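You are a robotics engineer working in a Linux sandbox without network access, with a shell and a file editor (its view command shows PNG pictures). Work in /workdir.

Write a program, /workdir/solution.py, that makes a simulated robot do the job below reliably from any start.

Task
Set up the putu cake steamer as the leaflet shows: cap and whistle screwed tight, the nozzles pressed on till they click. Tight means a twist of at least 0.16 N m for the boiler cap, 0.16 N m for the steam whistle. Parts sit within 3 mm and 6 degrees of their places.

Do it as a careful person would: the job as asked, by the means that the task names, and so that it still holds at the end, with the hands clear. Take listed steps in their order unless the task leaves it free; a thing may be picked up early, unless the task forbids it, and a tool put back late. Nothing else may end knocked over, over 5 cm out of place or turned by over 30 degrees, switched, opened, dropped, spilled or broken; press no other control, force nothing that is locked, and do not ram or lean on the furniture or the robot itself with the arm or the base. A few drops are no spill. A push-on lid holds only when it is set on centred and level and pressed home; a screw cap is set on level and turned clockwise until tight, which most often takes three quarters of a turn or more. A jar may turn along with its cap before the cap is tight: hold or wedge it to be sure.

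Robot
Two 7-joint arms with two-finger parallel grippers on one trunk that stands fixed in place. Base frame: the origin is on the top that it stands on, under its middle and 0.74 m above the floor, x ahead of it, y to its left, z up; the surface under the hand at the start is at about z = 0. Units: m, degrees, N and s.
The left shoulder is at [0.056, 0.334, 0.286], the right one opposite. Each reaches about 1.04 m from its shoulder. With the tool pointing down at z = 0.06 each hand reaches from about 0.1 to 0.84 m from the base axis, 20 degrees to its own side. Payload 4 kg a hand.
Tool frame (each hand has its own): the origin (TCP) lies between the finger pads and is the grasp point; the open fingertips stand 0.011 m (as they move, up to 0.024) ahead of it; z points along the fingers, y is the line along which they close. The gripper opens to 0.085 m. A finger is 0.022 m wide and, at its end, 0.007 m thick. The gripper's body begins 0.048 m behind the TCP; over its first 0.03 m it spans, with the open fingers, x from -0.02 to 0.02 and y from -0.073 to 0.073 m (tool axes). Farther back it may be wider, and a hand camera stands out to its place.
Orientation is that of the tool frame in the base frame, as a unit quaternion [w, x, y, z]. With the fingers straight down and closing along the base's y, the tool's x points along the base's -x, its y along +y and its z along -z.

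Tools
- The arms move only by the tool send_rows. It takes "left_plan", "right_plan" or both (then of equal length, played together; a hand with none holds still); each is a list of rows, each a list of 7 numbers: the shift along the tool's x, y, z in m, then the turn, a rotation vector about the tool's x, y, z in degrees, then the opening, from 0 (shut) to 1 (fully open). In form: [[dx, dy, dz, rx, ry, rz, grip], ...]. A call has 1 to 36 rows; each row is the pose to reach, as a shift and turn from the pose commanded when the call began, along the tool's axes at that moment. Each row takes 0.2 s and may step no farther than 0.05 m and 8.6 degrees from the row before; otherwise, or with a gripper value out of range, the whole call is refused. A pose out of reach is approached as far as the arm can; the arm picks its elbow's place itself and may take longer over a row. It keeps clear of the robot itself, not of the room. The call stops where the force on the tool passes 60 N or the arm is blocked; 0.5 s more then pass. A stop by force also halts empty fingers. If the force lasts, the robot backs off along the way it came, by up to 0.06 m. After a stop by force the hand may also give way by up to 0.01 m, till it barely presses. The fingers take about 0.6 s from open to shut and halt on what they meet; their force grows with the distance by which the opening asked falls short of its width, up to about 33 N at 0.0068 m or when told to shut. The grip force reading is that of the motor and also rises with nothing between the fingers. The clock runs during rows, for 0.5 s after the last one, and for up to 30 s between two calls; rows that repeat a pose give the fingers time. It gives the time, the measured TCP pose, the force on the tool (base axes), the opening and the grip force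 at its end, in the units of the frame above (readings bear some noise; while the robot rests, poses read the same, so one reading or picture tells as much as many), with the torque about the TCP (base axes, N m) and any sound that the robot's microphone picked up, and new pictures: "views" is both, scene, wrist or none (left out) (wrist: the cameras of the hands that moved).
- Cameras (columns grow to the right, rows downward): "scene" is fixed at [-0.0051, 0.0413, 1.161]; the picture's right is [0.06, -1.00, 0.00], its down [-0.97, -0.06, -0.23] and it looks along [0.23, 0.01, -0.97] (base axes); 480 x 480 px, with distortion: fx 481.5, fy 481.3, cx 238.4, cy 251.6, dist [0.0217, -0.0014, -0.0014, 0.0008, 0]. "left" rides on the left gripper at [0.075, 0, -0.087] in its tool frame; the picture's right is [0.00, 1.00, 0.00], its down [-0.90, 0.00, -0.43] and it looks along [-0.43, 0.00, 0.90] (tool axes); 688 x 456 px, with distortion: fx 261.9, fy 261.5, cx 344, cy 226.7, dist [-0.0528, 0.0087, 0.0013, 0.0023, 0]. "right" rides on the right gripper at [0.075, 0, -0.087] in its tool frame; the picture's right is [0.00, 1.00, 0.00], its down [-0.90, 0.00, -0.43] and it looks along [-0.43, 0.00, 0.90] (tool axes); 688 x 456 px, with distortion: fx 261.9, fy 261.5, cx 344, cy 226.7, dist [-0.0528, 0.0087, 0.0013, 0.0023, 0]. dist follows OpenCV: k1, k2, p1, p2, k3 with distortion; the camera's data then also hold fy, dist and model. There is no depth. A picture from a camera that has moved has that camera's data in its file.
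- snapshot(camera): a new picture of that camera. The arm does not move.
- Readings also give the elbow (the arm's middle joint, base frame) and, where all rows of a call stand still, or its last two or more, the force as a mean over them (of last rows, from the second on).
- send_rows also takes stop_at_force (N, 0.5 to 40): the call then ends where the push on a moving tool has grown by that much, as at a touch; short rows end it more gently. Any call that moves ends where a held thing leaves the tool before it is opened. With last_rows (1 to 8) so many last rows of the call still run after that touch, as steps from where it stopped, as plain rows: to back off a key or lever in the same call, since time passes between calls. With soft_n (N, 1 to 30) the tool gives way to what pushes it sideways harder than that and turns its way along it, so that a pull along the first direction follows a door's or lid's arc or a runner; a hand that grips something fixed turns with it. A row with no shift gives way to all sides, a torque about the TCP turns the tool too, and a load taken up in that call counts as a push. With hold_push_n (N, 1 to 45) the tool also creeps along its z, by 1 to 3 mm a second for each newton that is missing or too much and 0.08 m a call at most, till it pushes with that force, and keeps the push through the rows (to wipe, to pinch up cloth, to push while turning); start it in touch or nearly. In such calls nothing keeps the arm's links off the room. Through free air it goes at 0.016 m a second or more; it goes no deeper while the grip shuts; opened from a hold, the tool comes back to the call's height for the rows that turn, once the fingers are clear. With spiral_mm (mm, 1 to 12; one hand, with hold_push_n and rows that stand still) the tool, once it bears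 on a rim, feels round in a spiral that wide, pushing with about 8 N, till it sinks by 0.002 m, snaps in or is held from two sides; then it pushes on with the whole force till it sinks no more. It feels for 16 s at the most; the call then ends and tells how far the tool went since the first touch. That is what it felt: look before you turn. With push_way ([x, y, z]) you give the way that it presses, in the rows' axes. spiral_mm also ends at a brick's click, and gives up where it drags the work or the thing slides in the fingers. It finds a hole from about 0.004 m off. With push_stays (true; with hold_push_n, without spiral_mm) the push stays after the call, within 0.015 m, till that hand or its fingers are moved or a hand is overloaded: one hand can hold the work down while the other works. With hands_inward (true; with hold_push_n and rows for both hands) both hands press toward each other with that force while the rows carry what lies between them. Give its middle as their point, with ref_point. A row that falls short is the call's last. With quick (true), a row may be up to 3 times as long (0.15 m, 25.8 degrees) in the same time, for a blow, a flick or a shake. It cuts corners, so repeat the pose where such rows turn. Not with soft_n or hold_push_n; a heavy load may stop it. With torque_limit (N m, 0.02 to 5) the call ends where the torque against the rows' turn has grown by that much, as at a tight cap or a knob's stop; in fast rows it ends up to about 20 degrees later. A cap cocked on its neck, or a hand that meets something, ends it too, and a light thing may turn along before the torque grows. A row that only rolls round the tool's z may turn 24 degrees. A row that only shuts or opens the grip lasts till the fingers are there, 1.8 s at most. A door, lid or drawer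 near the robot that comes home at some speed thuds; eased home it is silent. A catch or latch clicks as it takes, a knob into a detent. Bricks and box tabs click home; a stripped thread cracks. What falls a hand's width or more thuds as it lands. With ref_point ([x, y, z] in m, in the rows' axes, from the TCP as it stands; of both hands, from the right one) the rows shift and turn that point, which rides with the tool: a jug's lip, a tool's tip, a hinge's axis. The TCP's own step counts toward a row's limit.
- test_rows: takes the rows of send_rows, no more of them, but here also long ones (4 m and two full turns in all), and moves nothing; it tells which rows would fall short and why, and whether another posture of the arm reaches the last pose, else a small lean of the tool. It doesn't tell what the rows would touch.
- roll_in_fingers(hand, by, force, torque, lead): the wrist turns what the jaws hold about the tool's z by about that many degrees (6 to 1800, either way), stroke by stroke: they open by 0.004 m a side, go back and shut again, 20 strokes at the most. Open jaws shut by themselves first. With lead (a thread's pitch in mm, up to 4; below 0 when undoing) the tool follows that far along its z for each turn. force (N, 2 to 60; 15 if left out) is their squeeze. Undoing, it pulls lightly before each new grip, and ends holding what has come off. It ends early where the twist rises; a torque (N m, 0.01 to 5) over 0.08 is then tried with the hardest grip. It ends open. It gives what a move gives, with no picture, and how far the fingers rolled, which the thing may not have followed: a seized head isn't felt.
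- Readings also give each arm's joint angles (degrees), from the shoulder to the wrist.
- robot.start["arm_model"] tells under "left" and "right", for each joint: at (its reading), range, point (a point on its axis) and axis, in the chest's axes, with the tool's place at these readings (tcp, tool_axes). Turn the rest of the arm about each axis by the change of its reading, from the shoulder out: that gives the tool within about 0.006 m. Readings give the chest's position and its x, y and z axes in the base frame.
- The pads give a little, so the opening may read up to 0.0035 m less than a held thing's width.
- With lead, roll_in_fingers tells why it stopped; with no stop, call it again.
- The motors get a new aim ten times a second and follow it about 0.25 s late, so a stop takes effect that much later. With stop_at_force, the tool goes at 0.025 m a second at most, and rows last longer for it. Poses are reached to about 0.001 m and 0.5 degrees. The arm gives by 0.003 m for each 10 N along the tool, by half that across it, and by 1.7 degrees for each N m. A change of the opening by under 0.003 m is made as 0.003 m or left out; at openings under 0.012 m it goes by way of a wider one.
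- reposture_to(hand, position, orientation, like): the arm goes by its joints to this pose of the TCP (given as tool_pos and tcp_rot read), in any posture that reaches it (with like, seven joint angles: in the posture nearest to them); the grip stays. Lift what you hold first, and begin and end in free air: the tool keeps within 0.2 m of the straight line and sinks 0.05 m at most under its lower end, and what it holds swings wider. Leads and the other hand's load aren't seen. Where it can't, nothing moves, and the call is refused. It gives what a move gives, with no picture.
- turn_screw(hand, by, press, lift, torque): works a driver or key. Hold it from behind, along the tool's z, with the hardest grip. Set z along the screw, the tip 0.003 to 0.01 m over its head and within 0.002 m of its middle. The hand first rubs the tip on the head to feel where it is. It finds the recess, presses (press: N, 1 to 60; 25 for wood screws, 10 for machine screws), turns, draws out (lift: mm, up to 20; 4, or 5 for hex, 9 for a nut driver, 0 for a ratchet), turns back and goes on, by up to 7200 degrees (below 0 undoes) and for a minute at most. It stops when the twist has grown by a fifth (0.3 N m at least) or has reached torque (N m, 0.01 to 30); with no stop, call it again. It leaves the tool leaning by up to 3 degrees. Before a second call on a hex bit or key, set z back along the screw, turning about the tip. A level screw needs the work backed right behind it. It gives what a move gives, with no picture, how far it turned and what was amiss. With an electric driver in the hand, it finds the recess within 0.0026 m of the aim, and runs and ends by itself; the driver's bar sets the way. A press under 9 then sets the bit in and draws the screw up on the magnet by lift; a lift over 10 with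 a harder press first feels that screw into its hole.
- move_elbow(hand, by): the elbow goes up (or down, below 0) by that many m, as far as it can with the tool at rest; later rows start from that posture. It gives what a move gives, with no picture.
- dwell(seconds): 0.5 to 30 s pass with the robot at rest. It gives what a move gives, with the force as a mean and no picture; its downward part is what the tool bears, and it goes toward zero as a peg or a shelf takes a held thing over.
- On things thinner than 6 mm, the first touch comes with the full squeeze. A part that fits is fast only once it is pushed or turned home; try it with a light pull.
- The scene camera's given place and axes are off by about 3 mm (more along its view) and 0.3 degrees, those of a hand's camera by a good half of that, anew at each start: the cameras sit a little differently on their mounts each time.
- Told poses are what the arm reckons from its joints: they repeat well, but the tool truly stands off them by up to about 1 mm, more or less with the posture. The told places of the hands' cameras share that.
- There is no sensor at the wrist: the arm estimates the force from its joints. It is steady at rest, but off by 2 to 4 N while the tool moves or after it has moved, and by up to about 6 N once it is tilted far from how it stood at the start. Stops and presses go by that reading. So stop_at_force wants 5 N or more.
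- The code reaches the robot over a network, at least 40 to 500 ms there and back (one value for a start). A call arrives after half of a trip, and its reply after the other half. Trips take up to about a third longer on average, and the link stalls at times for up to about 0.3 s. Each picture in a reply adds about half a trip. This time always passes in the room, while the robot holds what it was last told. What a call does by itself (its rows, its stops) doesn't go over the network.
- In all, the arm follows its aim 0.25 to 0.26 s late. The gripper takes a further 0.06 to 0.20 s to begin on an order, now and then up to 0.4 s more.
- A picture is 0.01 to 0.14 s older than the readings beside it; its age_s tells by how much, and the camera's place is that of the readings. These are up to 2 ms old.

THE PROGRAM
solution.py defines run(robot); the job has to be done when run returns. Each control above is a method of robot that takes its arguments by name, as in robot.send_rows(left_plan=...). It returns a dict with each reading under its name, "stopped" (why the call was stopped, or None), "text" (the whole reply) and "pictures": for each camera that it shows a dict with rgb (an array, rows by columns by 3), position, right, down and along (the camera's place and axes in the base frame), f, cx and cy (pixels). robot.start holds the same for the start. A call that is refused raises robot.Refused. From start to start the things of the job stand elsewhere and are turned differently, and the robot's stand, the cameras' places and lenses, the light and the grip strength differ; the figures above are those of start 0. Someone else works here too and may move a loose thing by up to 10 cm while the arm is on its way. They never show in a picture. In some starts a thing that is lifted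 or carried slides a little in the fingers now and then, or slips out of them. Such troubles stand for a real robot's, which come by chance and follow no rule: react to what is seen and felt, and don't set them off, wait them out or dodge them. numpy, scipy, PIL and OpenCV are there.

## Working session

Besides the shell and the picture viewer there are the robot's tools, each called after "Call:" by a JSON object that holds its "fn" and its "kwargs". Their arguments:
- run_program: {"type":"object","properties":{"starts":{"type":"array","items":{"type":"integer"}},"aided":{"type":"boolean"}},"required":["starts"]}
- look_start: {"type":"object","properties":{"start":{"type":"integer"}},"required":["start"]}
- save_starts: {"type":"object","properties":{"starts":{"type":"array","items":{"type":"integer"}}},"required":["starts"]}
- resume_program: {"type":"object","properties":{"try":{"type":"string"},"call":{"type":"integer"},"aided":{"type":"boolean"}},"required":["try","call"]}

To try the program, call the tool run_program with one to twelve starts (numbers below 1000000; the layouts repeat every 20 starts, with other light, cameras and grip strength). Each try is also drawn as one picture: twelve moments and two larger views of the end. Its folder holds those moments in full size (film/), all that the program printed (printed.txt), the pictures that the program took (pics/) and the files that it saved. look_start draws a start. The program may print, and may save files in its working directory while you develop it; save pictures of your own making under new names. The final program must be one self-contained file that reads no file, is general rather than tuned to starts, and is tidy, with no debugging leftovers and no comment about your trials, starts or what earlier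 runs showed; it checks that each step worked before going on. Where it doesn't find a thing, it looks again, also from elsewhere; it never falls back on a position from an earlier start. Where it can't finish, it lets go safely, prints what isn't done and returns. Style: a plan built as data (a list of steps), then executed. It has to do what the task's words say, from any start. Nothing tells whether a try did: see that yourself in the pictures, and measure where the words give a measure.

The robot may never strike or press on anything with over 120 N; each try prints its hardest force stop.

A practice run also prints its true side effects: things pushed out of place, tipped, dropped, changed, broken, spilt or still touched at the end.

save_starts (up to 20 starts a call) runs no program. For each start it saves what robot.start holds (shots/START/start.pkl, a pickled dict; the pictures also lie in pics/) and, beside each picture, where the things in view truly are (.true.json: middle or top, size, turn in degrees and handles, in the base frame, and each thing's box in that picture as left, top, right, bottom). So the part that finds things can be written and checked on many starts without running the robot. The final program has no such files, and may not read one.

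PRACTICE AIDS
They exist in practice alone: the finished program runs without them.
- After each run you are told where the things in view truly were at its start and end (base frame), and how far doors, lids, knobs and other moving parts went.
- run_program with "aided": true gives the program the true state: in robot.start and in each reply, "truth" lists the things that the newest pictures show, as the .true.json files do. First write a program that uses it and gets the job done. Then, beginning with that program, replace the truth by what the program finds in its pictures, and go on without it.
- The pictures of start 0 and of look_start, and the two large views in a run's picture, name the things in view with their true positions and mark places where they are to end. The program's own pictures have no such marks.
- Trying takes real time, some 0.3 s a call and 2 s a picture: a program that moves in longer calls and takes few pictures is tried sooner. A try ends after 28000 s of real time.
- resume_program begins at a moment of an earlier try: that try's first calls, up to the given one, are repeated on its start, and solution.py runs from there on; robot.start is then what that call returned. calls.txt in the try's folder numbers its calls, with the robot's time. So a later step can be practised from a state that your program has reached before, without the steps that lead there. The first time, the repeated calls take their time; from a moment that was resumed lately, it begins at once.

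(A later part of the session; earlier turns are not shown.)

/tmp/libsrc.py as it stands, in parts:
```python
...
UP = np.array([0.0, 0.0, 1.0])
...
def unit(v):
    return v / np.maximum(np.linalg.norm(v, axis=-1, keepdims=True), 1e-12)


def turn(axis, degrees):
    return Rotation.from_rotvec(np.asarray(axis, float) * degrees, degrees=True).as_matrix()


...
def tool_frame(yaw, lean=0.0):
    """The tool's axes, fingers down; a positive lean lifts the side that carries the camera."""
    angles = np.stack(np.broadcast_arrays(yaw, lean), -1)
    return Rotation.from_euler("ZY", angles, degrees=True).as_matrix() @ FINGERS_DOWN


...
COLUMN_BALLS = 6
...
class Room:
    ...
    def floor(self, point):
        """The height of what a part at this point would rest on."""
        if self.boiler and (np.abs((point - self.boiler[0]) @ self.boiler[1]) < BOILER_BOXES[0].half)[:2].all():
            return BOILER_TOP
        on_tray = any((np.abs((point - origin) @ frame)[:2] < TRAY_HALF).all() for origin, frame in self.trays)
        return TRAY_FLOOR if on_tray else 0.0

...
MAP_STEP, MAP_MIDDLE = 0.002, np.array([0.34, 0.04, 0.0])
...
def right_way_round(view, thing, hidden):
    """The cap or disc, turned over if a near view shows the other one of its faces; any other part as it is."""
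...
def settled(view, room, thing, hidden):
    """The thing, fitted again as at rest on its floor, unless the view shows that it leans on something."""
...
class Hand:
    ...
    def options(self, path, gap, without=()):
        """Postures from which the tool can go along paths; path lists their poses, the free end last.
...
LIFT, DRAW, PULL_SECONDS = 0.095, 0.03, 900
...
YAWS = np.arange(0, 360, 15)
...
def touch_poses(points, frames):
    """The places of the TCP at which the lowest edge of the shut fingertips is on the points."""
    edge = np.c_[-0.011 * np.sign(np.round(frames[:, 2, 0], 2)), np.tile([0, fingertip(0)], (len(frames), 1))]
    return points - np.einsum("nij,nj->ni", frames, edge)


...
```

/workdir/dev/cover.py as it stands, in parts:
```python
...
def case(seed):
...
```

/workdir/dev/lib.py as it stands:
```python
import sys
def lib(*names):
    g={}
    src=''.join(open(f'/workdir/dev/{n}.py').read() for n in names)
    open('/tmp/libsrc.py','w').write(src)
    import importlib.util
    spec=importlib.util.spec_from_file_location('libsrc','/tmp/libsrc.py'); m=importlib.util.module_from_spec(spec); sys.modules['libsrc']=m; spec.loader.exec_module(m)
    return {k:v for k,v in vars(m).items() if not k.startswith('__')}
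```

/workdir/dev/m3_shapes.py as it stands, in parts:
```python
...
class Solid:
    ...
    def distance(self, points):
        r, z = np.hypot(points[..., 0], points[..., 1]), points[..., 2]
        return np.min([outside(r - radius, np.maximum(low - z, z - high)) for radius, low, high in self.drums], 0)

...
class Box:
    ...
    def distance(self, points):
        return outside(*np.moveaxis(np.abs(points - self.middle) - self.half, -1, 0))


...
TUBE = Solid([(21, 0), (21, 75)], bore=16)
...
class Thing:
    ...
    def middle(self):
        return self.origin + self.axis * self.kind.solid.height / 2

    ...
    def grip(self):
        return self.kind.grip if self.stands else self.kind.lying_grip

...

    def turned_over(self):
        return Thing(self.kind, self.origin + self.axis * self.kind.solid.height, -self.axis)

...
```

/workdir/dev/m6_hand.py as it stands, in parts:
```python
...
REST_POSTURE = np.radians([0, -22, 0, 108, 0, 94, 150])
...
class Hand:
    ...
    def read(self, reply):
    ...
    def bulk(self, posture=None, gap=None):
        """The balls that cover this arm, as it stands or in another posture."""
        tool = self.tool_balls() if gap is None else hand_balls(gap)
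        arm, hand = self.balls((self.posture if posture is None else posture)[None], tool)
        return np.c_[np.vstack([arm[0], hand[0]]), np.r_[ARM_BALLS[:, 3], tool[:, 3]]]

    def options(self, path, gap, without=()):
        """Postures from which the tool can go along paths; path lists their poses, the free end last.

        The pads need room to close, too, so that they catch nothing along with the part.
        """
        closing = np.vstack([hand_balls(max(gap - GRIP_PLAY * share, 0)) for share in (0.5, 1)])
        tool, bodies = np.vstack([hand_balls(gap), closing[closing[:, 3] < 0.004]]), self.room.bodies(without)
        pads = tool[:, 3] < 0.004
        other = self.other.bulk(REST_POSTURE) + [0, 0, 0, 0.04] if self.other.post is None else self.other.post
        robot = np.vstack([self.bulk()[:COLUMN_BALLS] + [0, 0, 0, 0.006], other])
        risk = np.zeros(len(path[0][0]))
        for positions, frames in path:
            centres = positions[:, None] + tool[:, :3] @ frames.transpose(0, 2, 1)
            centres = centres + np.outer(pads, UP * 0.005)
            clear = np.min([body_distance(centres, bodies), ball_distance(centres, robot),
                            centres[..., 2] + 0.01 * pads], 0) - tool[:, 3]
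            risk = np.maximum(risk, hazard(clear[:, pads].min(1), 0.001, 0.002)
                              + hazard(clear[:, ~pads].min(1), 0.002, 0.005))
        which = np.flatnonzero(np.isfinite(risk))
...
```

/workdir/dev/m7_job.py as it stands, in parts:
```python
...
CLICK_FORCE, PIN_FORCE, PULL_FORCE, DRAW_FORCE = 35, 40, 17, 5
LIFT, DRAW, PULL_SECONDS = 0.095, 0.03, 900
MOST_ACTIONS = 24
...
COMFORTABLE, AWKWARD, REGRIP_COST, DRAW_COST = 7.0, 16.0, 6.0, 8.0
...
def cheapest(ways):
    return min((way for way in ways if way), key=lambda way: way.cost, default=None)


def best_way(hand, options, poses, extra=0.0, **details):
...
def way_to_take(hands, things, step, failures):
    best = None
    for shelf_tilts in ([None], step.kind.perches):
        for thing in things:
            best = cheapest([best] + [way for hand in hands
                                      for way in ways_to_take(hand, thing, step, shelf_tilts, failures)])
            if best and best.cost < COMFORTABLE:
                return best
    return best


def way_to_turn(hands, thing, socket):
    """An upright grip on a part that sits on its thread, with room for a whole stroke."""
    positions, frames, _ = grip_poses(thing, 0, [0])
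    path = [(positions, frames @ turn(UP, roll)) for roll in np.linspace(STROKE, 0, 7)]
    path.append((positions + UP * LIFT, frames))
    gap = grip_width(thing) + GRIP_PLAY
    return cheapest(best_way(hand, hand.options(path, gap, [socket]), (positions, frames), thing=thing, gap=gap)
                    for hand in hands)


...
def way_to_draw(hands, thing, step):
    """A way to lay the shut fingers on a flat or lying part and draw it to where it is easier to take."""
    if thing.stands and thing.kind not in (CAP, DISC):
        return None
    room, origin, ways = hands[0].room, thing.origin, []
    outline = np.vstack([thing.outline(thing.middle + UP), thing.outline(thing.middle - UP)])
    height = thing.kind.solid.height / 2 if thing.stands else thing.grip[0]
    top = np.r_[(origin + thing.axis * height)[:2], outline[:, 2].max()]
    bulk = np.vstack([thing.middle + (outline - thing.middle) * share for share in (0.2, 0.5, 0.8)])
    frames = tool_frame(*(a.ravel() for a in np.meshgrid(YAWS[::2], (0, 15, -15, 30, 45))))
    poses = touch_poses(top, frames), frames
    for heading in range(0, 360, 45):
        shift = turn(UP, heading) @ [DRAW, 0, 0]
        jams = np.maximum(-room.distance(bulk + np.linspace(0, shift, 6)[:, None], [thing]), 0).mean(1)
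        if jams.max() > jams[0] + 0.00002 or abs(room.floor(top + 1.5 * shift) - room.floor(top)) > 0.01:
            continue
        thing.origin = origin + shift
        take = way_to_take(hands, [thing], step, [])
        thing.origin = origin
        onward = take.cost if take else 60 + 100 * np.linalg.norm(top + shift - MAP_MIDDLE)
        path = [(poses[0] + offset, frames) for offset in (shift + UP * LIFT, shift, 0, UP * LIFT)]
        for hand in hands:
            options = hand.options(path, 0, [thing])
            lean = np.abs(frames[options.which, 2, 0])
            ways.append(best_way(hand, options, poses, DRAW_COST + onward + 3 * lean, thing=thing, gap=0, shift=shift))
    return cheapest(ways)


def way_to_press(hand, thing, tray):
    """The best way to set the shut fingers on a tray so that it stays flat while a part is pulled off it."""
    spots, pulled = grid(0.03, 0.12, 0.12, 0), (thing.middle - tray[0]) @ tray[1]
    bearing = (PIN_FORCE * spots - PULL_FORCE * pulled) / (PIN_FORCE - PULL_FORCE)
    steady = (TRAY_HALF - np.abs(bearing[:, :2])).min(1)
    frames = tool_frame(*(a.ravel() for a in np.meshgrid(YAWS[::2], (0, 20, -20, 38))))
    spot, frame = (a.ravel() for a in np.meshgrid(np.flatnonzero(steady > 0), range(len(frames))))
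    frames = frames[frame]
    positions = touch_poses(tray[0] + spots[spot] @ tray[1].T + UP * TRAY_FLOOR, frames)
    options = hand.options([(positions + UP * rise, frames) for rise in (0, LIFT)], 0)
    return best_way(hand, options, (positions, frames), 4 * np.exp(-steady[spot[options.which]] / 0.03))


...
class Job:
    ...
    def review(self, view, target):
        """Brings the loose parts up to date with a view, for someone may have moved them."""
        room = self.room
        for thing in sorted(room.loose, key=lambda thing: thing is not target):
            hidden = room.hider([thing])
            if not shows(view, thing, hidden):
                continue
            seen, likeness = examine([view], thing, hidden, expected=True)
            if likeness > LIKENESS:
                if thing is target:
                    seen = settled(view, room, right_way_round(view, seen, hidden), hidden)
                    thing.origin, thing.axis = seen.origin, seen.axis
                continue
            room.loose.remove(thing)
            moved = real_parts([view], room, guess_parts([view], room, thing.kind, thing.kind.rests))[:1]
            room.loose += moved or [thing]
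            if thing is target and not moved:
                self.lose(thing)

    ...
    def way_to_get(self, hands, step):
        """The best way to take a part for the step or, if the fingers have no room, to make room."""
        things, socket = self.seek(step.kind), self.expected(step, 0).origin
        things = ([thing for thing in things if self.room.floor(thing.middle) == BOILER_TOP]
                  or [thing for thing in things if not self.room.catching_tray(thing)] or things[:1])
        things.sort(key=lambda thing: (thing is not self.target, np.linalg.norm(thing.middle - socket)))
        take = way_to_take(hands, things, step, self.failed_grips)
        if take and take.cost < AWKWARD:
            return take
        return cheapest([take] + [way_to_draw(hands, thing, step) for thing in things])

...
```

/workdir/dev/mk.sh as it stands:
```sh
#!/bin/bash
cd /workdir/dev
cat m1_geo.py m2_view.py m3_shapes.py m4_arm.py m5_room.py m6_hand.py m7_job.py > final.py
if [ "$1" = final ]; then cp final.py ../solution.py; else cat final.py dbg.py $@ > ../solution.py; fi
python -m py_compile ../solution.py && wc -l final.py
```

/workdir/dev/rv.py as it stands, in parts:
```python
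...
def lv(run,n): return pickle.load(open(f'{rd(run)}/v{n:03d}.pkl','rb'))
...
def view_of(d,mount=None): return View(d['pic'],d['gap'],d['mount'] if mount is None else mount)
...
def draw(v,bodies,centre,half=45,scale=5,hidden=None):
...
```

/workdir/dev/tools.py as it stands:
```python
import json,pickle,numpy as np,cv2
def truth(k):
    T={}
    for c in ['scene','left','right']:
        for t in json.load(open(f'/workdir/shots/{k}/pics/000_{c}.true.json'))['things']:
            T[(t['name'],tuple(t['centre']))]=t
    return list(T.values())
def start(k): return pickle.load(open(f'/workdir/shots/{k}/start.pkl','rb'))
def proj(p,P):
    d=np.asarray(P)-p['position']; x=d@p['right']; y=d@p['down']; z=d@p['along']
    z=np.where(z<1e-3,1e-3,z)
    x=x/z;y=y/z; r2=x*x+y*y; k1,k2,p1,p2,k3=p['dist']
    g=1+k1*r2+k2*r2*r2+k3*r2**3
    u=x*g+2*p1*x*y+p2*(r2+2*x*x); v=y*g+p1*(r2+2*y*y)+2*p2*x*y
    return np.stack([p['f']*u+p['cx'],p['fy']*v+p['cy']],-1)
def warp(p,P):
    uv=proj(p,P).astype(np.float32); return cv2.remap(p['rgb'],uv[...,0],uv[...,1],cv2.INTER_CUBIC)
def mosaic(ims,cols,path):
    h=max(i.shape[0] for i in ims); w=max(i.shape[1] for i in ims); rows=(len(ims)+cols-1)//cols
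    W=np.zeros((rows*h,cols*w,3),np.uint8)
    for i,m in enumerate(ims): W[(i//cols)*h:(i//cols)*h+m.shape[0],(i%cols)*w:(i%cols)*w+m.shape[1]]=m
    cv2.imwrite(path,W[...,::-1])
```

```bash
cd /workdir/runs && grep -h "FIND.*tube" 027_start*/log.txt | cut -c1-230; grep -n "FIND.*tube" 027_start*/log.txt | cut -d: -f1,2; grep -h "check ok" 027_start*/log.txt | grep -v "tilt=0\.\|tilt=1\.\|tilt=0 " | cut -c1-200 | head -20
```

```text
 868.1 #387 FIND green tube ('green tube o=[414.5, 46.5, 134.0] a=[0.995, 0.099, -0.009]', 91, 'TRUE err=[-0.2, 0.2, -1.3] tilt=91 yaw=92.0') cpu 10
1016.7 #478 FIND yellow tube ('yellow tube o=[358.3, -96.4, 4.6] a=[0.006, 0.003, 1.0]', 0, 'TRUE err=[-0.5, 0.7, 0.1] tilt=0 yaw=123.0') cpu 6
1049.2 #497 FIND yellow tube ('yellow tube o=[358.3, -96.0, 4.9] a=[0.002, 0.004, 1.0]', 0, 'TRUE err=[-0.6, 1.1, 0.4] tilt=0 yaw=114.0') cpu 6
027_start33/log.txt:608
027_start33/log.txt:767
027_start33/log.txt:793
 797.1 #289 check ok [0.268, -0.1964, -0.4609] 1.9 TRUE err=[0.3, -0.6, -0.6] tilt=1 yaw=-45.0
 917.9 #416 check ok [1.1699, 0.2747, -0.439] 1.9 TRUE err=[-0.1, 0.6, -0.1] tilt=1 yaw=-62.0
```

```bash
cd /workdir/runs && sed -n 585,680p 027_start33/log.txt | grep -v "^ *[0-9.]* #[0-9]*     " | cut -c1-220
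```

```text
 835.4 #372 look 80 left
 847.4 #376 look 81 left
 848.9 #377 REFUSED reposture_to it found no way there; nothing moved
 850.3 #378 REFUSED reposture_to it found no way there; nothing moved
 851.5 #379 REFUSED reposture_to it found no way there; nothing moved
 852.9 #380 REFUSED reposture_to it found no way there; nothing moved
 852.9 #380 confirm False 6 refuted [[0.051, 0.347, 0.021]]
 863.0 #383 look 82 left
 866.4 #385 look 83 left
 868.1 #387 look 84 left
 868.1 #387 confirm True 17 refuted [[0.051, 0.347, 0.021]]
 868.1 #387 FIND green tube ('green tube o=[414.5, 46.5, 134.0] a=[0.995, 0.099, -0.009]', 91, 'TRUE err=[-0.2, 0.2, -1.3] tilt=91 yaw=92.0') cpu 10
 868.1 #387 way left cost 5.2 yaw 6 lean 32 [0.4661, 0.0516, 0.1479]  green tube o=[414.5, 46.5, 134.0] a=[0.995, 0.099, -0.009] TRUE err=[-0.2, 0.2, -1.3] tilt=91 yaw=92.0 cpu 1.1
 877.2 #390 look 85 left
 877.2 #390   examine green tube [0.453, 0.05] 0.61 TRUE err=[0.5, -0.1, -1.7] tilt=91 yaw=92.0
 877.2 #390   examine green tube [0.373, -0.182] 0.77 TRUE err=[0.4, -0.0, -1.3] tilt=0 yaw=-19.0
 877.2 #390   examine yellow tube [0.366, -0.272] 0.75 TRUE err=[0.3, 0.3, -1.4] tilt=0 yaw=139.0
 877.2 #390   examine yellow tube [0.306, -0.191] 0.78 TRUE err=[0.7, 0.2, -1.2] tilt=0 yaw=-68.0
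 877.2 #390 way left cost 4.2 yaw 5 lean 32 [0.4668, 0.0513, 0.1475]  green tube o=[415.2, 46.3, 133.6] a=[0.995, 0.096, -0.008] TRUE err=[0.5, -0.1, -1.7] tilt=91 yaw=92.0 cpu 1.1
 886.3 #394 look 86 left
 889.3 #395 took green tube o=[36.8, 0.0, 38.7] a=[-0.852, 0.0, -0.523]
 889.3 #395 way left cost 3.3 yaw 50 lean -58 [0.3238, 0.1682, 0.1886]    cpu 0.0
 898.0 #399 look 87 left
 898.0 #399 boiler [375.8615, 84.6756, 0.1631] -89.71 sup 0.58 211 TRUE err=[-0.1, -0.3, 0.2] tilt=0 yaw=-90.0
 898.0 #399 aim offset [-0.1669, 0.0028, 0.0]  TRUE err=[1.1, 1.2, 1.1] tilt=0 yaw=-144.0
 898.0 #399 way left cost 1.9 yaw 50 lean -58 [0.3246, 0.1669, 0.1888]    cpu 0.0
 906.4 #405 look 88 left
 906.4 #405 boiler [375.9769, 85.3483, -0.0098] -90.28 sup 0.58 291 TRUE err=[-0.0, 0.3, -0.0] tilt=0 yaw=-90.0
 906.4 #405   examine green tube [0.334, 0.179] 0.0 TRUE err=[2.4, 1.6, 0.5] tilt=0 yaw=-144.0
 911.0 #408 look 89 left
 911.0 #408 boiler [375.5641, 85.8265, -0.1978] -90.41 sup 0.47 614 TRUE err=[-0.4, 0.8, -0.2] tilt=0 yaw=-90.0
 911.0 #408   examine green tube [0.334, 0.179] 0.35 TRUE err=[1.7, 2.0, 0.2] tilt=0 yaw=-144.0
 911.0 #408 check ok [-0.5632, -0.1714, -0.0716] 0.2 TRUE err=[1.7, 2.0, 0.2] tilt=0 yaw=-144.0
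 911.0 #408 DONE green tube on the stub 1
 914.8 #411 look 90 left
 914.8 #412 look 91 left
 914.8 #412 boiler [376.0368, 85.6073, -0.2826] -90.37 sup 0.51 675 TRUE err=[0.0, 0.6, -0.3] tilt=0 yaw=-90.0
 914.8 #412   examine green tube [0.335, 0.179] 0.24 TRUE err=[2.8, 2.0, 0.1] tilt=0 yaw=-144.0
 917.9 #415 look 92 left
 917.9 #415 boiler [375.7905, 86.4492, 0.0314] -90.41 sup 0.4 614 TRUE err=[-0.2, 1.4, 0.0] tilt=0 yaw=-90.0
 917.9 #415   examine green tube [0.335, 0.18] 0.39 TRUE err=[2.8, 3.5, 0.6] tilt=0 yaw=-144.0
 917.9 #415 check ok [0.3716, 0.7475, 0.0675] 0.4 TRUE err=[2.8, 3.5, 0.6] tilt=0 yaw=-144.0
 917.9 #416 look 93 left
 917.9 #416 boiler [375.571, 86.0821, -0.209] -90.3 sup 0.48 610 TRUE err=[-0.4, 1.1, -0.2] tilt=0 yaw=-90.0
 917.9 #416   examine sieve disc [0.335, 0.118] 0.72 TRUE err=[-0.1, 0.6, -0.1] tilt=1 yaw=-62.0
 917.9 #416 check ok [1.1699, 0.2747, -0.439] 1.9 TRUE err=[-0.1, 0.6, -0.1] tilt=1 yaw=-62.0
 917.9 #417 look 94 left
 917.9 #417 boiler [375.9134, 85.8433, -0.1903] -90.38 sup 0.47 610 TRUE err=[-0.1, 0.8, -0.2] tilt=0 yaw=-90.0
 917.9 #417   examine sieve disc [0.334, 0.055] 0.78 TRUE err=[0.1, 1.2, 0.2] tilt=0 yaw=159.0
 917.9 #417 check ok [0.4056, 0.0419, -0.0722] 2.9 TRUE err=[0.1, 1.2, 0.2] tilt=0 yaw=159.0
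 917.9 #418 look 95 left
 917.9 #418 boiler [375.9095, 86.1861, -0.1096] -90.38 sup 0.44 610 TRUE err=[-0.1, 1.2, -0.1] tilt=0 yaw=-90.0
 917.9 #418   examine sieve disc [0.334, -0.006] 0.65 TRUE err=[-0.3, 1.2, 0.2] tilt=0 yaw=104.0
 917.9 #418 check ok [0.3896, 0.6884, -0.2277] 1.8 TRUE err=[-0.3, 1.2, 0.2] tilt=0 yaw=104.0
 917.9 #418 looked over
 917.9 #418 way right cost 1.9 yaw -150 lean 0 [0.3725, -0.1809, 0.0669]  green tube o=[373.0, -181.0, 3.7] a=[-0.01, 0.001, 1.0] TRUE err=[-0.4, 1.0, -0.8] tilt=0 yaw=-19.0 cpu 1.0
 927.6 #422 look 96 right
 927.6 #422   examine green tube [0.371, -0.181] 0.67 TRUE err=[-1.8, 0.6, -1.1] tilt=0 yaw=-19.0
 927.6 #422   examine yellow tube [0.364, -0.272] 0.62 TRUE err=[-1.8, -0.2, -1.5] tilt=0 yaw=139.0
 927.6 #422   examine yellow tube [0.303, -0.19] 0.67 TRUE err=[-1.6, 0.8, -0.6] tilt=0 yaw=-68.0
 927.6 #422 way right cost 1.0 yaw -150 lean 0 [0.3717, -0.1813, 0.0671]  green tube o=[371.7, -181.3, 4.0] a=[0.0, 0.0, 1.0] TRUE err=[-1.3, 0.7, -0.5] tilt=0 yaw=-19.0 cpu 0.9
```

```bash
cd /workdir/dev && export OMP_NUM_THREADS=1 && python - <<'E'
from rv import *
ims=[]
for n in (82,83,84,85):
    d=lv('027_start33',n); v=view_of(d)
    ims.append(draw(v,[],[0.452,0.05,0.136],half=60,scale=4))
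cv2.imwrite('/tmp/a.png',np.hstack(ims)[...,::-1])
d=lv('027_start33',85)
print([t for t in d['truth'] if 'green' in t['name']])
E
```

```text
[{'name': 'green bamboo tube', 'centre': [0.452, 0.05, 0.135], 'size': [0.042, 0.042, 0.075], 'yaw': 92.0, 'tilt': 91, 'foot_top_z': [0.109, 0.161]}, {'name': 'green bamboo tube', 'centre': [0.373, -0.182, 0.042], 'size': [0.042, 0.042, 0.075], 'yaw': -19.0, 'tilt': 0, 'foot_top_z': [0.004, 0.079]}]
```

View /tmp/a.png

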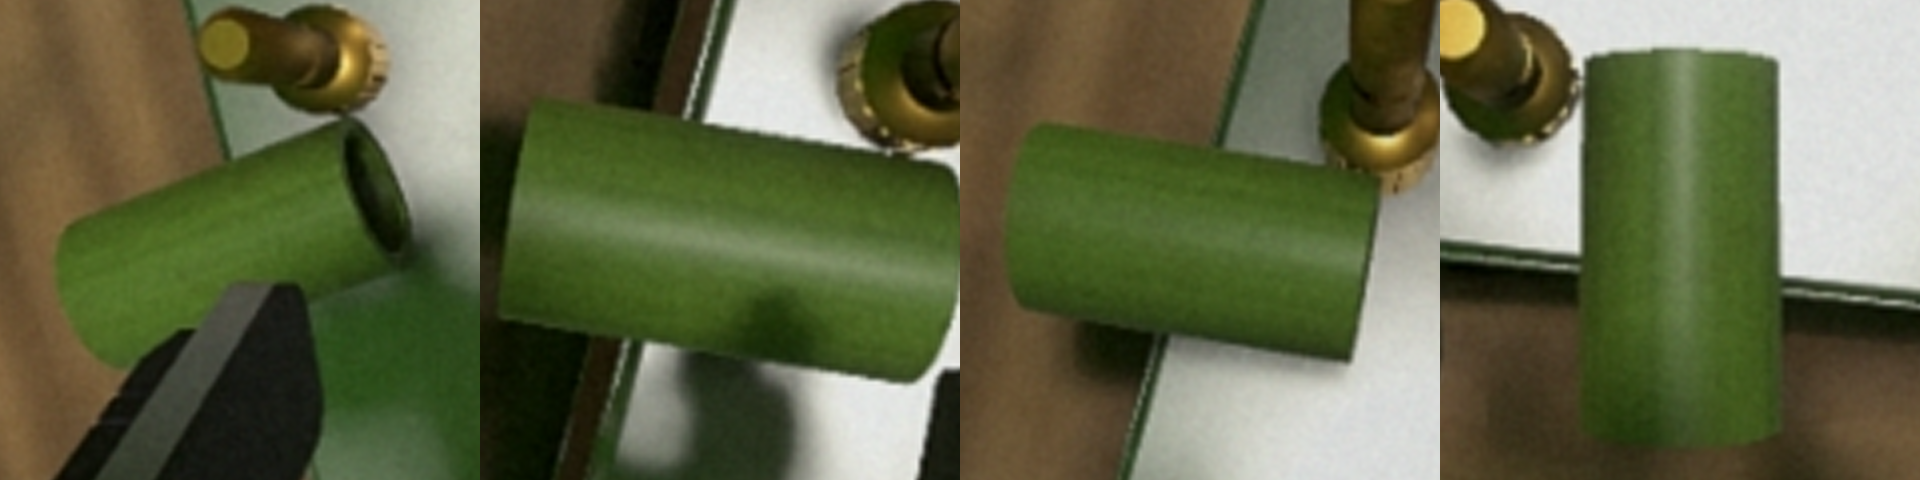

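```bash
cd /workdir/dev && export OMP_NUM_THREADS=1 && python - <<'E'
s=open('m6_hand.py').read()
old="""        other = self.other.bulk(REST_POSTURE) + [0, 0, 0, 0.04] if self.other.post is None else self.other.post
        robot = np.vstack([self.bulk()[:COLUMN_BALLS] + [0, 0, 0, 0.006], other])
"""
new="""        other = self.other.bulk(REST_POSTURE) + [0, 0, 0, 0.008]
        other[COLUMN_BALLS:, 3] += 0.032
        other = other if self.other.post is None else self.other.post
        robot = np.vstack([self.bulk()[:COLUMN_BALLS] + [0, 0, 0, 0.006], other])
"""
assert old in s
open('m6_hand.py','w').write(s.replace(old,new))
s=open('m7_job.py').read()
old="""        take = way_to_take(hands, things, step, self.failed_grips)
        if take and take.cost < AWKWARD:
"""
new="""        for thing in things:
            if thing.kind.solid is TUBE and not thing.stands:
                choose_foot(hands, thing, step)
        take = way_to_take(hands, things, step, self.failed_grips)
        if take and take.cost < AWKWARD:
"""
assert old in s
s=s.replace(old,new)
old="""def way_to_turn(hands"""
new='''def choose_foot(hands, tube, step):
    """A tube's ends are alike: of a lying one, the end that suits the hands better counts as its foot."""
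    as_it_is = way_to_take(hands, [tube], step, [])
    tube.become(tube.turned_over())
    if cheapest([as_it_is, way_to_take(hands, [tube], step, [])]) is as_it_is:
        tube.become(tube.turned_over())


def way_to_turn(hands'''
s=s.replace(old,new)
old="""                    seen = settled(view, room, right_way_round(view, seen, hidden), hidden)
                    thing.origin, thing.axis = seen.origin, seen.axis
"""
new="""                    thing.become(settled(view, room, right_way_round(view, seen, hidden), hidden))
"""
assert old in s
s=s.replace(old,new)
open('m7_job.py','w').write(s)
s=open('m3_shapes.py').read()
old="""    def turned_over(self):"""
new="""    def become(self, other):
        self.origin, self.axis = other.origin, other.axis

    def turned_over(self):"""
s=s.replace(old,new)
open('m3_shapes.py','w').write(s)
E
./mk.sh; (python cover.py - 135 143 27 & python cover.py - 179 165 43 52; wait)
```

```text
2049 final.py
ok   179 L0 w tube t90 at [0.381, -0.328, 0.025] 5s r7/56>-34
FAIL 165 L9 nozzle t50 at [0.083, 0.207, 0.022] 15s l18/48>20S!R1!R2 l4/-24>26
FAIL 43 L14 e disc t0 at [0.272, -0.021, 0.121] 2s NONE
FAIL 52 L0 e disc t0 at [0.277, -0.105, 0.006] 1s NONE
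FAIL 135 L13 nozzle t145 at [0.089, 0.475, 0.017] 28s DRAW(120) DRAW(118) DRAW(115) DRAW(113) DRAW(110) DRAW(107) DRAW(105) DRAW(103)
FAIL 143 L19 nozzle t50 at [0.124, 0.378, 0.022] 2s NONE
FAIL 27 L2 e disc t0 at [0.327, 0.046, 0.121] 1s NONE
```

```bash
cd /workdir/dev && export OMP_NUM_THREADS=1 && cat > t_case.py <<'E'
from cover import *
for s in map(int,sys.argv[1:]):
    job,step,thing,k=case(s); room=job.room; hands=job.hands
    print('==',s,k,step,np.round(thing.middle,3),'trays',[np.round((thing.middle-o)@f,3)[:2] for o,f in room.trays],'leaflet',room.leaflet[1],'walls',{k:round(w[0].middle[0]-.5,3) for k,w in room.walls.items()})
    origin=thing.origin
    outline = np.vstack([thing.outline(thing.middle + UP), thing.outline(thing.middle - UP)])
    height = thing.kind.solid.height / 2 if thing.stands else thing.grip[0]
    top = np.r_[(origin + thing.axis * height)[:2], outline[:, 2].max()]
    bulk = np.vstack([thing.middle + (outline - thing.middle) * share for share in (0.2, 0.5, 0.8)])
    for leans in ((0, 15, -15, 30, 45),(55,65,-30)):
      frames = tool_frame(*(a.ravel() for a in np.meshgrid(YAWS[::2], leans)))
      poses = touch_poses(top, frames), frames
      print(leans,'touch only',[len(h.options([poses],0,[thing]).which) for h in hands],'touch+lift',[len(h.options([poses,(poses[0]+UP*LIFT,frames)],0,[thing]).which) for h in hands])
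      for heading in range(0, 360, 45):
        shift = turn(UP, heading) @ [DRAW, 0, 0]
        jams = np.maximum(-room.distance(bulk + np.linspace(0, shift, 6)[:, None], [thing]), 0).mean(1)
        path = [(poses[0] + offset, frames) for offset in (shift + UP * LIFT, shift, 0, UP * LIFT)]
        print(' ',heading,'jam' if jams.max() > jams[0] + 0.00002 else '', 'edge' if abs(room.floor(top + 1.5 * shift) - room.floor(top)) > 0.01 else '',[len(h.options(path,0,[thing]).which) for h in hands],end=';')
      print()
E
python t_case.py 27 43 52 143
```

```text
== 27 2 sieve disc on the stub 1 [0.327 0.046 0.121] trays [array([0.013, 0.369]), array([ 0.012, -0.243])] leaflet [0.492 0.258 0.   ] walls {'left': np.float64(0.591), 'back': np.float64(0.735)}
(0, 15, -15, 30, 45) touch only [0, 0] touch+lift [0, 0]
  0   [0, 0];  45 jam  [0, 0];  90 jam  [0, 0];  135   [0, 0];  180  edge [0, 0];  225 jam  [0, 0];  270 jam  [0, 0];  315 jam  [0, 0];
(55, 65, -30) touch only [0, 0] touch+lift [0, 0]
  0   [0, 0];  45 jam  [0, 0];  90 jam  [0, 0];  135   [0, 0];  180  edge [0, 0];  225 jam  [0, 0];  270 jam  [0, 0];  315 jam  [0, 0];
== 43 14 sieve disc on the stub 2 [ 0.272 -0.021  0.121] trays [array([-0.041,  0.303]), array([-0.043, -0.316])] leaflet [0.48  0.282 0.   ] walls {'left': np.float64(0.591), 'back': np.float64(0.735)}
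(0, 15, -15, 30, 45) touch only [99, 99] touch+lift [97, 88]
  0   [0, 0];  45 jam  [0, 0];  90   [0, 0];  135  edge [94, 79];  180  edge [87, 79];  225  edge [86, 81];  270   [0, 0];  315 jam  [0, 0];
(55, 65, -30) touch only [35, 38] touch+lift [34, 31]
  0   [0, 0];  45 jam  [0, 0];  90   [0, 0];  135  edge [26, 25];  180  edge [25, 25];  225  edge [24, 25];  270   [0, 0];  315 jam  [0, 0];
== 52 0 sieve disc on the stub 2 [ 0.277 -0.105  0.006] trays [array([-0.039, -0.447]), array([-0.038,  0.168])] leaflet [0.5   0.338 0.   ] walls {'left': np.float64(0.641), 'back': np.float64(0.733)}
(0, 15, -15, 30, 45) touch only [0, 0] touch+lift [0, 0]
  0   [0, 0];  45 jam edge [0, 0];  90 jam edge [0, 0];  135 jam edge [0, 0];  180   [0, 0];  225 jam  [0, 0];  270 jam  [0, 0];  315 jam  [0, 0];
(55, 65, -30) touch only [0, 0] touch+lift [0, 0]
  0   [0, 0];  45 jam edge [0, 0];  90 jam edge [0, 0];  135 jam edge [0, 0];  180   [0, 0];  225 jam  [0, 0];  270 jam  [0, 0];  315 jam  [0, 0];
== 143 19 steam nozzle on the stub 3 [0.124 0.378 0.022] trays [array([-0.251,  0.696]), array([-0.194,  0.088])] leaflet [0.488 0.266 0.   ] walls {'left': np.float64(0.591), 'back': np.float64(0.735)}
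(0, 15, -15, 30, 45) touch only [5, 0] touch+lift [0, 0]
  0   [0, 0];  45   [0, 0];  90   [0, 0];  135   [0, 0];  180   [0, 0];  225   [0, 0];  270   [0, 0];  315   [0, 0];
(55, 65, -30) touch only [17, 15] touch+lift [16, 15]
  0   [13, 14];  45   [10, 14];  90   [10, 10];  135   [9, 0];  180   [0, 0];  225   [0, 0];  270   [5, 0];  315   [11, 14];
```

```bash
cd /workdir/dev && export OMP_NUM_THREADS=1 && python - <<'E'
s=open('m7_job.py').read()
a=s.index("    frames = tool_frame(*(a.ravel() for a in np.meshgrid(YAWS[::2], (0, 15, -15, 30, 45))))")
b=s.index("def way_to_press(")
new='''    frames = tool_frame(*(a.ravel() for a in np.meshgrid(YAWS[::2], (0, 15, -15, 30, 45, 60))))
    for heading, length in product(range(0, 360, 45), DRAWS):
        shift = turn(UP, heading) @ [length, 0, 0]
        jams = np.maximum(-room.distance(bulk + np.linspace(0, shift, 6)[:, None], [thing]), 0).mean(1)
        if jams.max() > jams[0] + 0.00002 or abs(room.floor(top + 1.5 * shift) - room.floor(top)) > 0.01:
            continue
        poses = touch_poses(top + unit(shift) * 0.008 * thing.stands, frames), frames
        path = [(poses[0] + offset, frames) for offset in (shift + UP * LIFT, shift, 0, UP * LIFT)]
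        options = {hand: hand.options(path, 0, [thing]) for hand in hands}
        way = cheapest(best_way(hand, own, poses, 3 * np.abs(frames[own.which, 2, 0]), thing=thing, gap=0, shift=shift)
                       for hand, own in options.items())
        if way:
            thing.origin = origin + shift
            take = way_to_take(hands, [thing], step, [])
            thing.origin = origin
            way.cost += DRAW_COST + (take.cost if take else 60 + 300 * np.linalg.norm(top + shift - MAP_MIDDLE))
            ways.append(way)
    return cheapest(ways)


'''
s=s[:a]+new+s[b:]
s=s.replace("LIFT, DRAW, PULL_SECONDS = 0.095, 0.03, 900","LIFT, DRAWS, PULL_SECONDS = 0.095, (0.04, 0.013), 900")
open('m7_job.py','w').write(s)
E
./mk.sh; (python cover.py - 135 143 27 & python cover.py - 165 43 52; wait)
```

```text
2050 final.py
FAIL 165 L9 nozzle t50 at [0.083, 0.207, 0.022] 17s l18/48>20S!R1!R2 l4/-24>26
ok   43 L14 e disc t0 at [0.272, -0.021, 0.121] 4s DRAW(16) r6/12>12
FAIL 52 L0 e disc t0 at [0.277, -0.105, 0.006] 1s NONE
ok   135 L13 nozzle t145 at [0.089, 0.475, 0.017] 60s DRAW(212) DRAW(200) DRAW(190) DRAW(179) DRAW(169) DRAW(31) l19/65>-31S l6/24>-26
ok   143 L19 nozzle t50 at [0.124, 0.378, 0.022] 10s DRAW(34) l22/-33>-32S r6/-23>26
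ok   27 L2 e disc t0 at [0.327, 0.046, 0.121] 9s DRAW(111) DRAW(110) DRAW(14) l4/12>12
```

```bash
cd /workdir/dev && export OMP_NUM_THREADS=1 && (python cover.py 220 330 > /tmp/cov1.txt 2>&1 & python cover.py 330 440 > /tmp/cov2.txt 2>&1; wait); cat /tmp/cov1.txt /tmp/cov2.txt | cut -c1-4 | sort | uniq -c; grep -hv "^ok" /tmp/cov1.txt /tmp/cov2.txt
```

```text
Still running in the background as job /tmp/bash_jobs.1000/34ed56ccf4ad (pid 7757).
```

```bash
cd /workdir/dev && cat m2_view.py
```

```text
# ---------------------------------------------------------------- pictures and edge fitting

FULL_GAP, GRIP_PLAY = 0.085, 0.018
CAMERA_IN_TOOL = np.array([0.075, 0.0, -0.087])
CAMERA_AXES_IN_TOOL = np.array([[0, 1, 0], [-0.9027, 0, -0.4303], [-0.4303, 0, 0.9027]])


def fingertip(gap):
    """How far the fingertips stand ahead of the TCP at this opening."""
    link = 0.05715
    return 0.024 - link * (0.9954 - np.sqrt(1 - (gap / 2 / link - 0.096) ** 2))


def box_corners(xs, ys, zs):
    return [(x, y, z) for x in xs for y in ys for z in zs]


class View:
    """One picture of a hand's camera, with the pose and the opening of that hand."""

    def __init__(self, picture, gap, mount):
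        self.rgb = picture["rgb"].astype(np.float32)
        self.lens = [picture["f"], picture["fy"], picture["cx"] - 0.5, picture["cy"] - 0.5, *picture["dist"]]
        told = np.array([picture[k] for k in ("right", "down", "along")])
        self.tool = Rotation.from_matrix(told.T @ CAMERA_AXES_IN_TOOL).as_matrix()
        self.tcp = np.array(picture["position"]) - self.tool @ CAMERA_IN_TOOL
        self.gap = gap
        smooth = cv2.GaussianBlur(self.rgb, (0, 0), 0.7)
        level = cv2.GaussianBlur(self.rgb.mean(2), (0, 0), 2) + 0.15 * np.percentile(self.rgb, 90)
        gx, gy = (cv2.Scharr(smooth, -1, i, 1 - i) / (32 * level[..., None]) for i in (1, 0))
        self.tensor = np.dstack([(gx * gx).sum(2), (gx * gy).sum(2), (gy * gy).sum(2)])
        self.remount(mount)

    def remount(self, mount):
        """Applies the camera's shift and turn on its mount, both in the tool's axes."""
        self.eye = self.tcp + self.tool @ (CAMERA_IN_TOOL + mount[:3])
        self.axes = CAMERA_AXES_IN_TOOL @ (self.tool @ turn(mount[3:], 1)).T
        self.open = np.zeros(self.rgb.shape[:2], np.float32)
        self.open[3:-3, 3:-3] = 1
        for corners in self.gripper_blocks():
            hull = cv2.convexHull(self.project(self.tcp + np.array(corners) @ self.tool.T).astype(np.float32))
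            cv2.fillConvexPoly(self.open, np.round(hull).astype(np.int32), 0)
        self.open = cv2.erode(self.open, np.ones((5, 5)))

    def gripper_blocks(self):
        half, tip = self.gap / 2, fingertip(self.gap)
        yield box_corners((-0.02, 0.02), (-0.07, 0.07), (-0.052, -0.075))
        for s in (-1, 1):
            joint = box_corners((-0.0195, 0.0195), (s * (half + 0.002), s * (half + 0.02)), [tip - 0.046])
            yield box_corners((-0.011, 0.011), (s * half, s * (half + 0.007)), (tip, tip - 0.038))
            yield box_corners((-0.008, 0.008), (s * half, s * (half + 0.015)), (tip - 0.004, tip - 0.046))
            yield joint + box_corners((-0.0195, 0.0195), (s * 0.006, s * 0.06), [-0.078])
            yield box_corners((-0.014, 0.014), (s * (half + 0.005), s * (half + 0.036)), (tip - 0.04, -0.078))

    def project(self, points):
        f, fy, cx, cy, k1, k2, p1, p2, k3 = self.lens
        local = (points - self.eye) @ self.axes.T
        depth = np.maximum(local[..., 2], 0.4 * np.hypot(local[..., 0], local[..., 1]) + 1e-6)
        x, y = local[..., 0] / depth, local[..., 1] / depth
        r2 = x * x + y * y
        gain = 1 + r2 * (k1 + r2 * (k2 + r2 * k3))
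        return np.stack([cx + f * (x * gain + 2 * p1 * x * y + p2 * (r2 + 2 * x * x)),
                         cy + fy * (y * gain + p1 * (r2 + 2 * y * y) + 2 * p2 * x * y)], -1)

    @staticmethod
    def sample(image, pixels, how=cv2.INTER_LINEAR):
        flat = pixels.reshape(-1, 2).astype(np.float32)
        rows = np.resize(flat, (len(flat) // 1024 + 1, 1024, 2))
        values = cv2.remap(image, rows, None, how).reshape(-1, *image.shape[2:])
        return values[:len(flat)].reshape(pixels.shape[:-1] + image.shape[2:])

    def sees(self, points):
        return self.sample(self.open, self.project(points)) > 0.99

    def colours(self, points):
        return self.sample(self.rgb, self.project(points))

    def normals(self, points, tangents):
        along = unit(self.project(points + 1e-4 * tangents) - self.project(points))
        return np.stack([-along[..., 1], along[..., 0]], -1)

    def contrast(self, pixels, normals, how=cv2.INTER_LINEAR):
        """The picture's gradient along the normals, less the gradient square to them."""
        xx, xy, yy = np.moveaxis(self.sample(self.tensor, pixels, how), -1, 0)
        nx, ny = normals[..., 0], normals[..., 1]
        across = np.maximum(xx * nx * nx + 2 * xy * nx * ny + yy * ny * ny, 0)
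        return np.sqrt(across) - np.sqrt(np.maximum(xx + yy - across, 0))

    def evidence(self, pixels, normals):
        """From 0 to 1: how clearly an edge with this normal runs through each pixel."""
        contrast = np.maximum(self.contrast(pixels, normals), 0) ** 2
        return contrast / (contrast + 0.04 ** 2)

    def grain(self):
        """The direction of the edge at each pixel, as a vector at twice its angle; short where it is faint."""
        xx, xy, yy = np.moveaxis(self.tensor, -1, 0)
        return np.dstack([xx - yy, 2 * xy]) * (self.open / (xx + yy + 0.05 ** 2))[..., None]

    def trace(self, pixels, normals, reach):
        """The distance along each normal to the likeliest edge within reach, and its weight."""
        steps = np.arange(-reach - 0.5, reach + 0.6, 0.5)
        profile = self.contrast(pixels[:, None] + normals[:, None] * steps[:, None], normals[:, None],
                                cv2.INTER_CUBIC)
        before, here, after = profile[:, :-2], profile[:, 1:-1], profile[:, 2:]
        peaks = np.where((here >= before) & (here > after) & (here > 0.02), here, 0)
        best = np.argmax(np.sqrt(peaks) * np.exp(-(steps[1:-1] / reach) ** 2), 1)
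        a, b, c, peak = (v[np.arange(len(best)), best] for v in (before, here, after, peaks))
        offset = steps[1:-1][best] + 0.25 * (a - c) / np.minimum(a - 2 * b + c, -1e-9)
        return np.where(peak > 0, offset, 0), peak ** 2 / (peak ** 2 + 0.04 ** 2)


class Outline:
    """A shape given by straight edges that are always in sight."""

    def __init__(self, segments, spacing):
        runs = [np.linspace(a, b, int(np.linalg.norm(b - a) / spacing) + 2) for a, b in segments]
        self.points = np.vstack(runs)
        self.tangents = np.vstack([np.tile(unit(run[-1] - run[0]), (len(run), 1)) for run in runs])

    def edges(self, _eye):
        return self.points, self.tangents


def visible_edges(view, shape, origin, frame, hidden=None):
    """The shape's edge points and tangents that the view shows, in the shape's own axes."""
    points, tangents = shape.edges((view.eye - origin) @ frame)
    if hidden is not False:
        placed = origin + points @ frame.T
        shown = view.sees(placed)
        if hidden:
            shown &= ~hidden(view, placed)
        points, tangents = points[shown], tangents[shown]
    return points, tangents


@dataclass
class Fit:
    values: np.ndarray
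    support: float
    count: int


def fit_edges(views, bodies, spread, start=None, reaches=(3, 2, 1.5, 1.5), hidden=None):
    """Fits the values that place some shapes to the edges in the views.

    bodies(values, view) lists (shape, origin, frame); spread tells how far each value is expected
    to be from zero. hidden(view, points) marks points that something else covers; if it is False,
    not even the gripper does. The result's support is the share of the edges that were found.
    """
    spread = np.asarray(spread, float)
    values = np.zeros(len(spread)) if start is None else np.array(start, float)
    support, count = 0.0, 0
    for reach in reaches:
        misses, weights, slopes = [], [], []
        for view in views:
            nudged = [bodies(values + step, view) for step in np.diag(spread * 1e-3)]
            for i, (shape, origin, frame) in enumerate(bodies(values, view)):
                points, tangents = visible_edges(view, shape, origin, frame, hidden)
                if len(points) == 0:
                    continue
                placed = origin + points @ frame.T
                pixels, normals = view.project(placed), view.normals(placed, tangents @ frame.T)
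                miss, weight = view.trace(pixels, normals, reach)
                moved = view.project(np.array([n[i][1] + points @ n[i][2].T for n in nudged]))
                slopes.append(((moved - pixels) * normals).sum(2).T * 1e3)
                misses.append(miss)
                weights.append(weight)
        if not misses:
            return Fit(values, 0.0, 0)
        miss, weight, slope = np.concatenate(misses), np.concatenate(weights), np.vstack(slopes)
        step = np.zeros(len(spread))
        for width in (reach / 1.5, reach / 2.5, reach / 3):
            trust = weight / (1 + ((miss - slope @ step) / width) ** 2) ** 2
            step = np.linalg.solve(slope.T @ (slope * trust[:, None]) + np.eye(len(spread)),
                                   slope.T @ (miss * trust) - values / spread)
        values = values + step * spread
        support, count = float(np.mean(weight * np.exp(-((miss - slope @ step) / 0.9) ** 2))), len(miss)
    return Fit(values, support, count)


def best_shift(views, bodies, shifts, hidden=None):
    """The shift of the shapes that lays most of their edges on edges in the views, and that share."""
    total, count = np.zeros(len(shifts)), 0
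    for view in views:
        for shape, origin, frame in bodies(view):
            points, tangents = visible_edges(view, shape, origin, frame, hidden)
            if len(points):
                placed = origin + points @ frame.T
                normals = view.normals(placed, tangents @ frame.T)
                total += view.evidence(view.project(placed + shifts[:, None]), normals).sum(1)
                count += len(points)
    return shifts[total.argmax()], total.max() / max(count, 1)


def grid(step, *half_sizes):
    axes = [np.arange(-round(h / step), round(h / step) + 1) * step for h in half_sizes]
    return np.stack(np.meshgrid(*axes, indexing="ij"), -1).reshape(-1, len(axes))


# Straight edges of one half of the open gripper, in mm in the tool frame.
GRIPPER_EDGES = np.array([
    [[9.3, -42.5, 10.68], [-3.4, -42.5, 10.64]], [[-10.65, -42.5, -0.91], [-10.65, -42.5, -28.62]],
    [[10.84, -49.15, 5.88], [11.83, -48.6, -24.06]], [[11.08, -43.85, 5.95], [11.0, -43.96, -24.1]],
    [[10.98, -49.69, -26.58], [11.41, -46.01, -26.75]], [[6.48, -56.21, -2.74], [7.01, -55.87, -21.39]],
    [[17.15, -28.92, -49.58], [16.93, -17.36, -62.96]], [[11.87, -73.65, -42.38], [11.71, -71.75, -59.01]],
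    [[10.2, -14.35, -48.36], [10.25, -9.15, -48.39]], [[10.26, -6.21, -48.83], [10.07, -1.01, -50.12]]]) / 1000
GRIPPER = Outline(np.vstack([GRIPPER_EDGES, GRIPPER_EDGES * [1, -1, 1]]), 0.0015)


def find_mount(views):
    """How a hand's camera sits on its mount, from pictures that show the hand's open fingers."""
    def gripper(mount, view):
        back = turn(mount[3:], 1).T
        origin = CAMERA_IN_TOOL - back @ (CAMERA_IN_TOOL + mount[:3])
        return [(GRIPPER, view.tcp + view.tool @ origin, view.tool @ back)]

    shifts, votes = grid(0.0007, 0.0063, 0.0063, 0.0063), []
    for view in views:
        view.remount(np.zeros(6))
        shift, _ = best_shift([view], lambda v: gripper(np.zeros(6), v), shifts @ view.tool.T, False)
        votes.append(-shift @ view.tool)
    start = np.r_[np.median(votes, 0), 0, 0, 0]
    mount = fit_edges(views, gripper, [0.002] * 3 + [0.12] * 3, start, (4, 3, 2, 1.5), False).values
    for view in views:
        view.remount(mount)
    return mount
```

```bash
cat /tmp/bash_jobs.1000/34ed56ccf4ad/stdout | cut -c1-200
```

```text
      3     
      2   Fi
      1 Name
      1 Trac
    110 ok  
Traceback (most recent call last):
  File "/workdir/dev/cover.py", line 2, in <module>
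    from rv import *
  File "/workdir/dev/rv.py", line 7, in <module>
    KN={k.name:k for k in (CAP,WHISTLE,NOZZLE,DISC,GREEN_TUBE,YELLOW_TUBE)}
                           ^^^
NameError: name 'CAP' is not defined
```

```bash
cd /workdir/dev && cat inj.py lib.py; export OMP_NUM_THREADS=1; (python cover.py 220 275 > /tmp/cov1.txt 2>&1 & sleep 5; python cover.py 275 330 > /tmp/cov3.txt 2>&1; wait); cat /tmp/cov1.txt /tmp/cov3.txt | cut -c1-4 | sort | uniq -c; grep -hv "^ok" /tmp/cov1.txt /tmp/cov3.txt
```

```text
# ======== drop injection (debug only)
_rng = np.random.default_rng()
_inj = {'n': 0, 'p': 0.16, 'most': 6}
def _maybe_drop(hand, where, p=1.0):
    if hand.held and hand.other.post is None and _inj['n'] < _inj['most'] and _rng.random() < _inj['p'] * p:
        _inj['n'] += 1
        L('INJECT', where, hand.held.kind.name, hand.position)
        g = min(1.0, (hand.gap + 0.008) / FULL_GAP)
        hand.robot.send_rows(**{hand.name + '_plan': [[0, 0, 0, 0, 0, 0, g]] * 2}, views='none')
        hand.call('send_rows', **{hand.name + '_plan': [[0, 0, 0, 0, 0, 0, 0.0]]}, views='none')
_gal, _sw = Job.grip_and_lift, Hand.swing_to
def _gal2(self, way):
    _gal(self, way); _maybe_drop(way.hand, 'lift')
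def _sw2(self, posture, halvings=3):
    if self.held and halvings == 3 and np.abs(posture - self.posture).max() > 0.3:
        _sw(self, self.posture + (posture - self.posture) * _rng.uniform(0.3, 1.0)); _maybe_drop(self, 'carry', 1.3)
    _sw(self, posture, halvings)
Job.grip_and_lift, Hand.swing_to = _gal2, _sw2
import sys
def lib(*names):
    g={}
    src=''.join(open(f'/workdir/dev/{n}.py').read() for n in names)
    open('/tmp/libsrc.py','w').write(src)
    import importlib.util
    spec=importlib.util.spec_from_file_location('libsrc','/tmp/libsrc.py'); m=importlib.util.module_from_spec(spec); sys.modules['libsrc']=m; spec.loader.exec_module(m)
    return {k:v for k,v in vars(m).items() if not k.startswith('__')}
      3 FAIL
    107 ok  
FAIL 257 L16 e disc t180 at [0.267, -0.262, 0.006] 12s DRAW(165) DRAW(164) DRAW(164) DRAW(164) DRAW(164) DRAW(164) DRAW(164) DRAW(164)
FAIL 271 L0 e disc t180 at [0.252, -0.15, 0.01] 25s DRAW(133) DRAW(130) DRAW(130) DRAW(130) DRAW(130) DRAW(130) DRAW(130) DRAW(130)
FAIL 325 L2 nozzle t145 at [0.152, 0.471, 0.017] 88s DRAW(204) DRAW(192) DRAW(182) DRAW(171) DRAW(162) DRAW(153) DRAW(144) DRAW(37)
```

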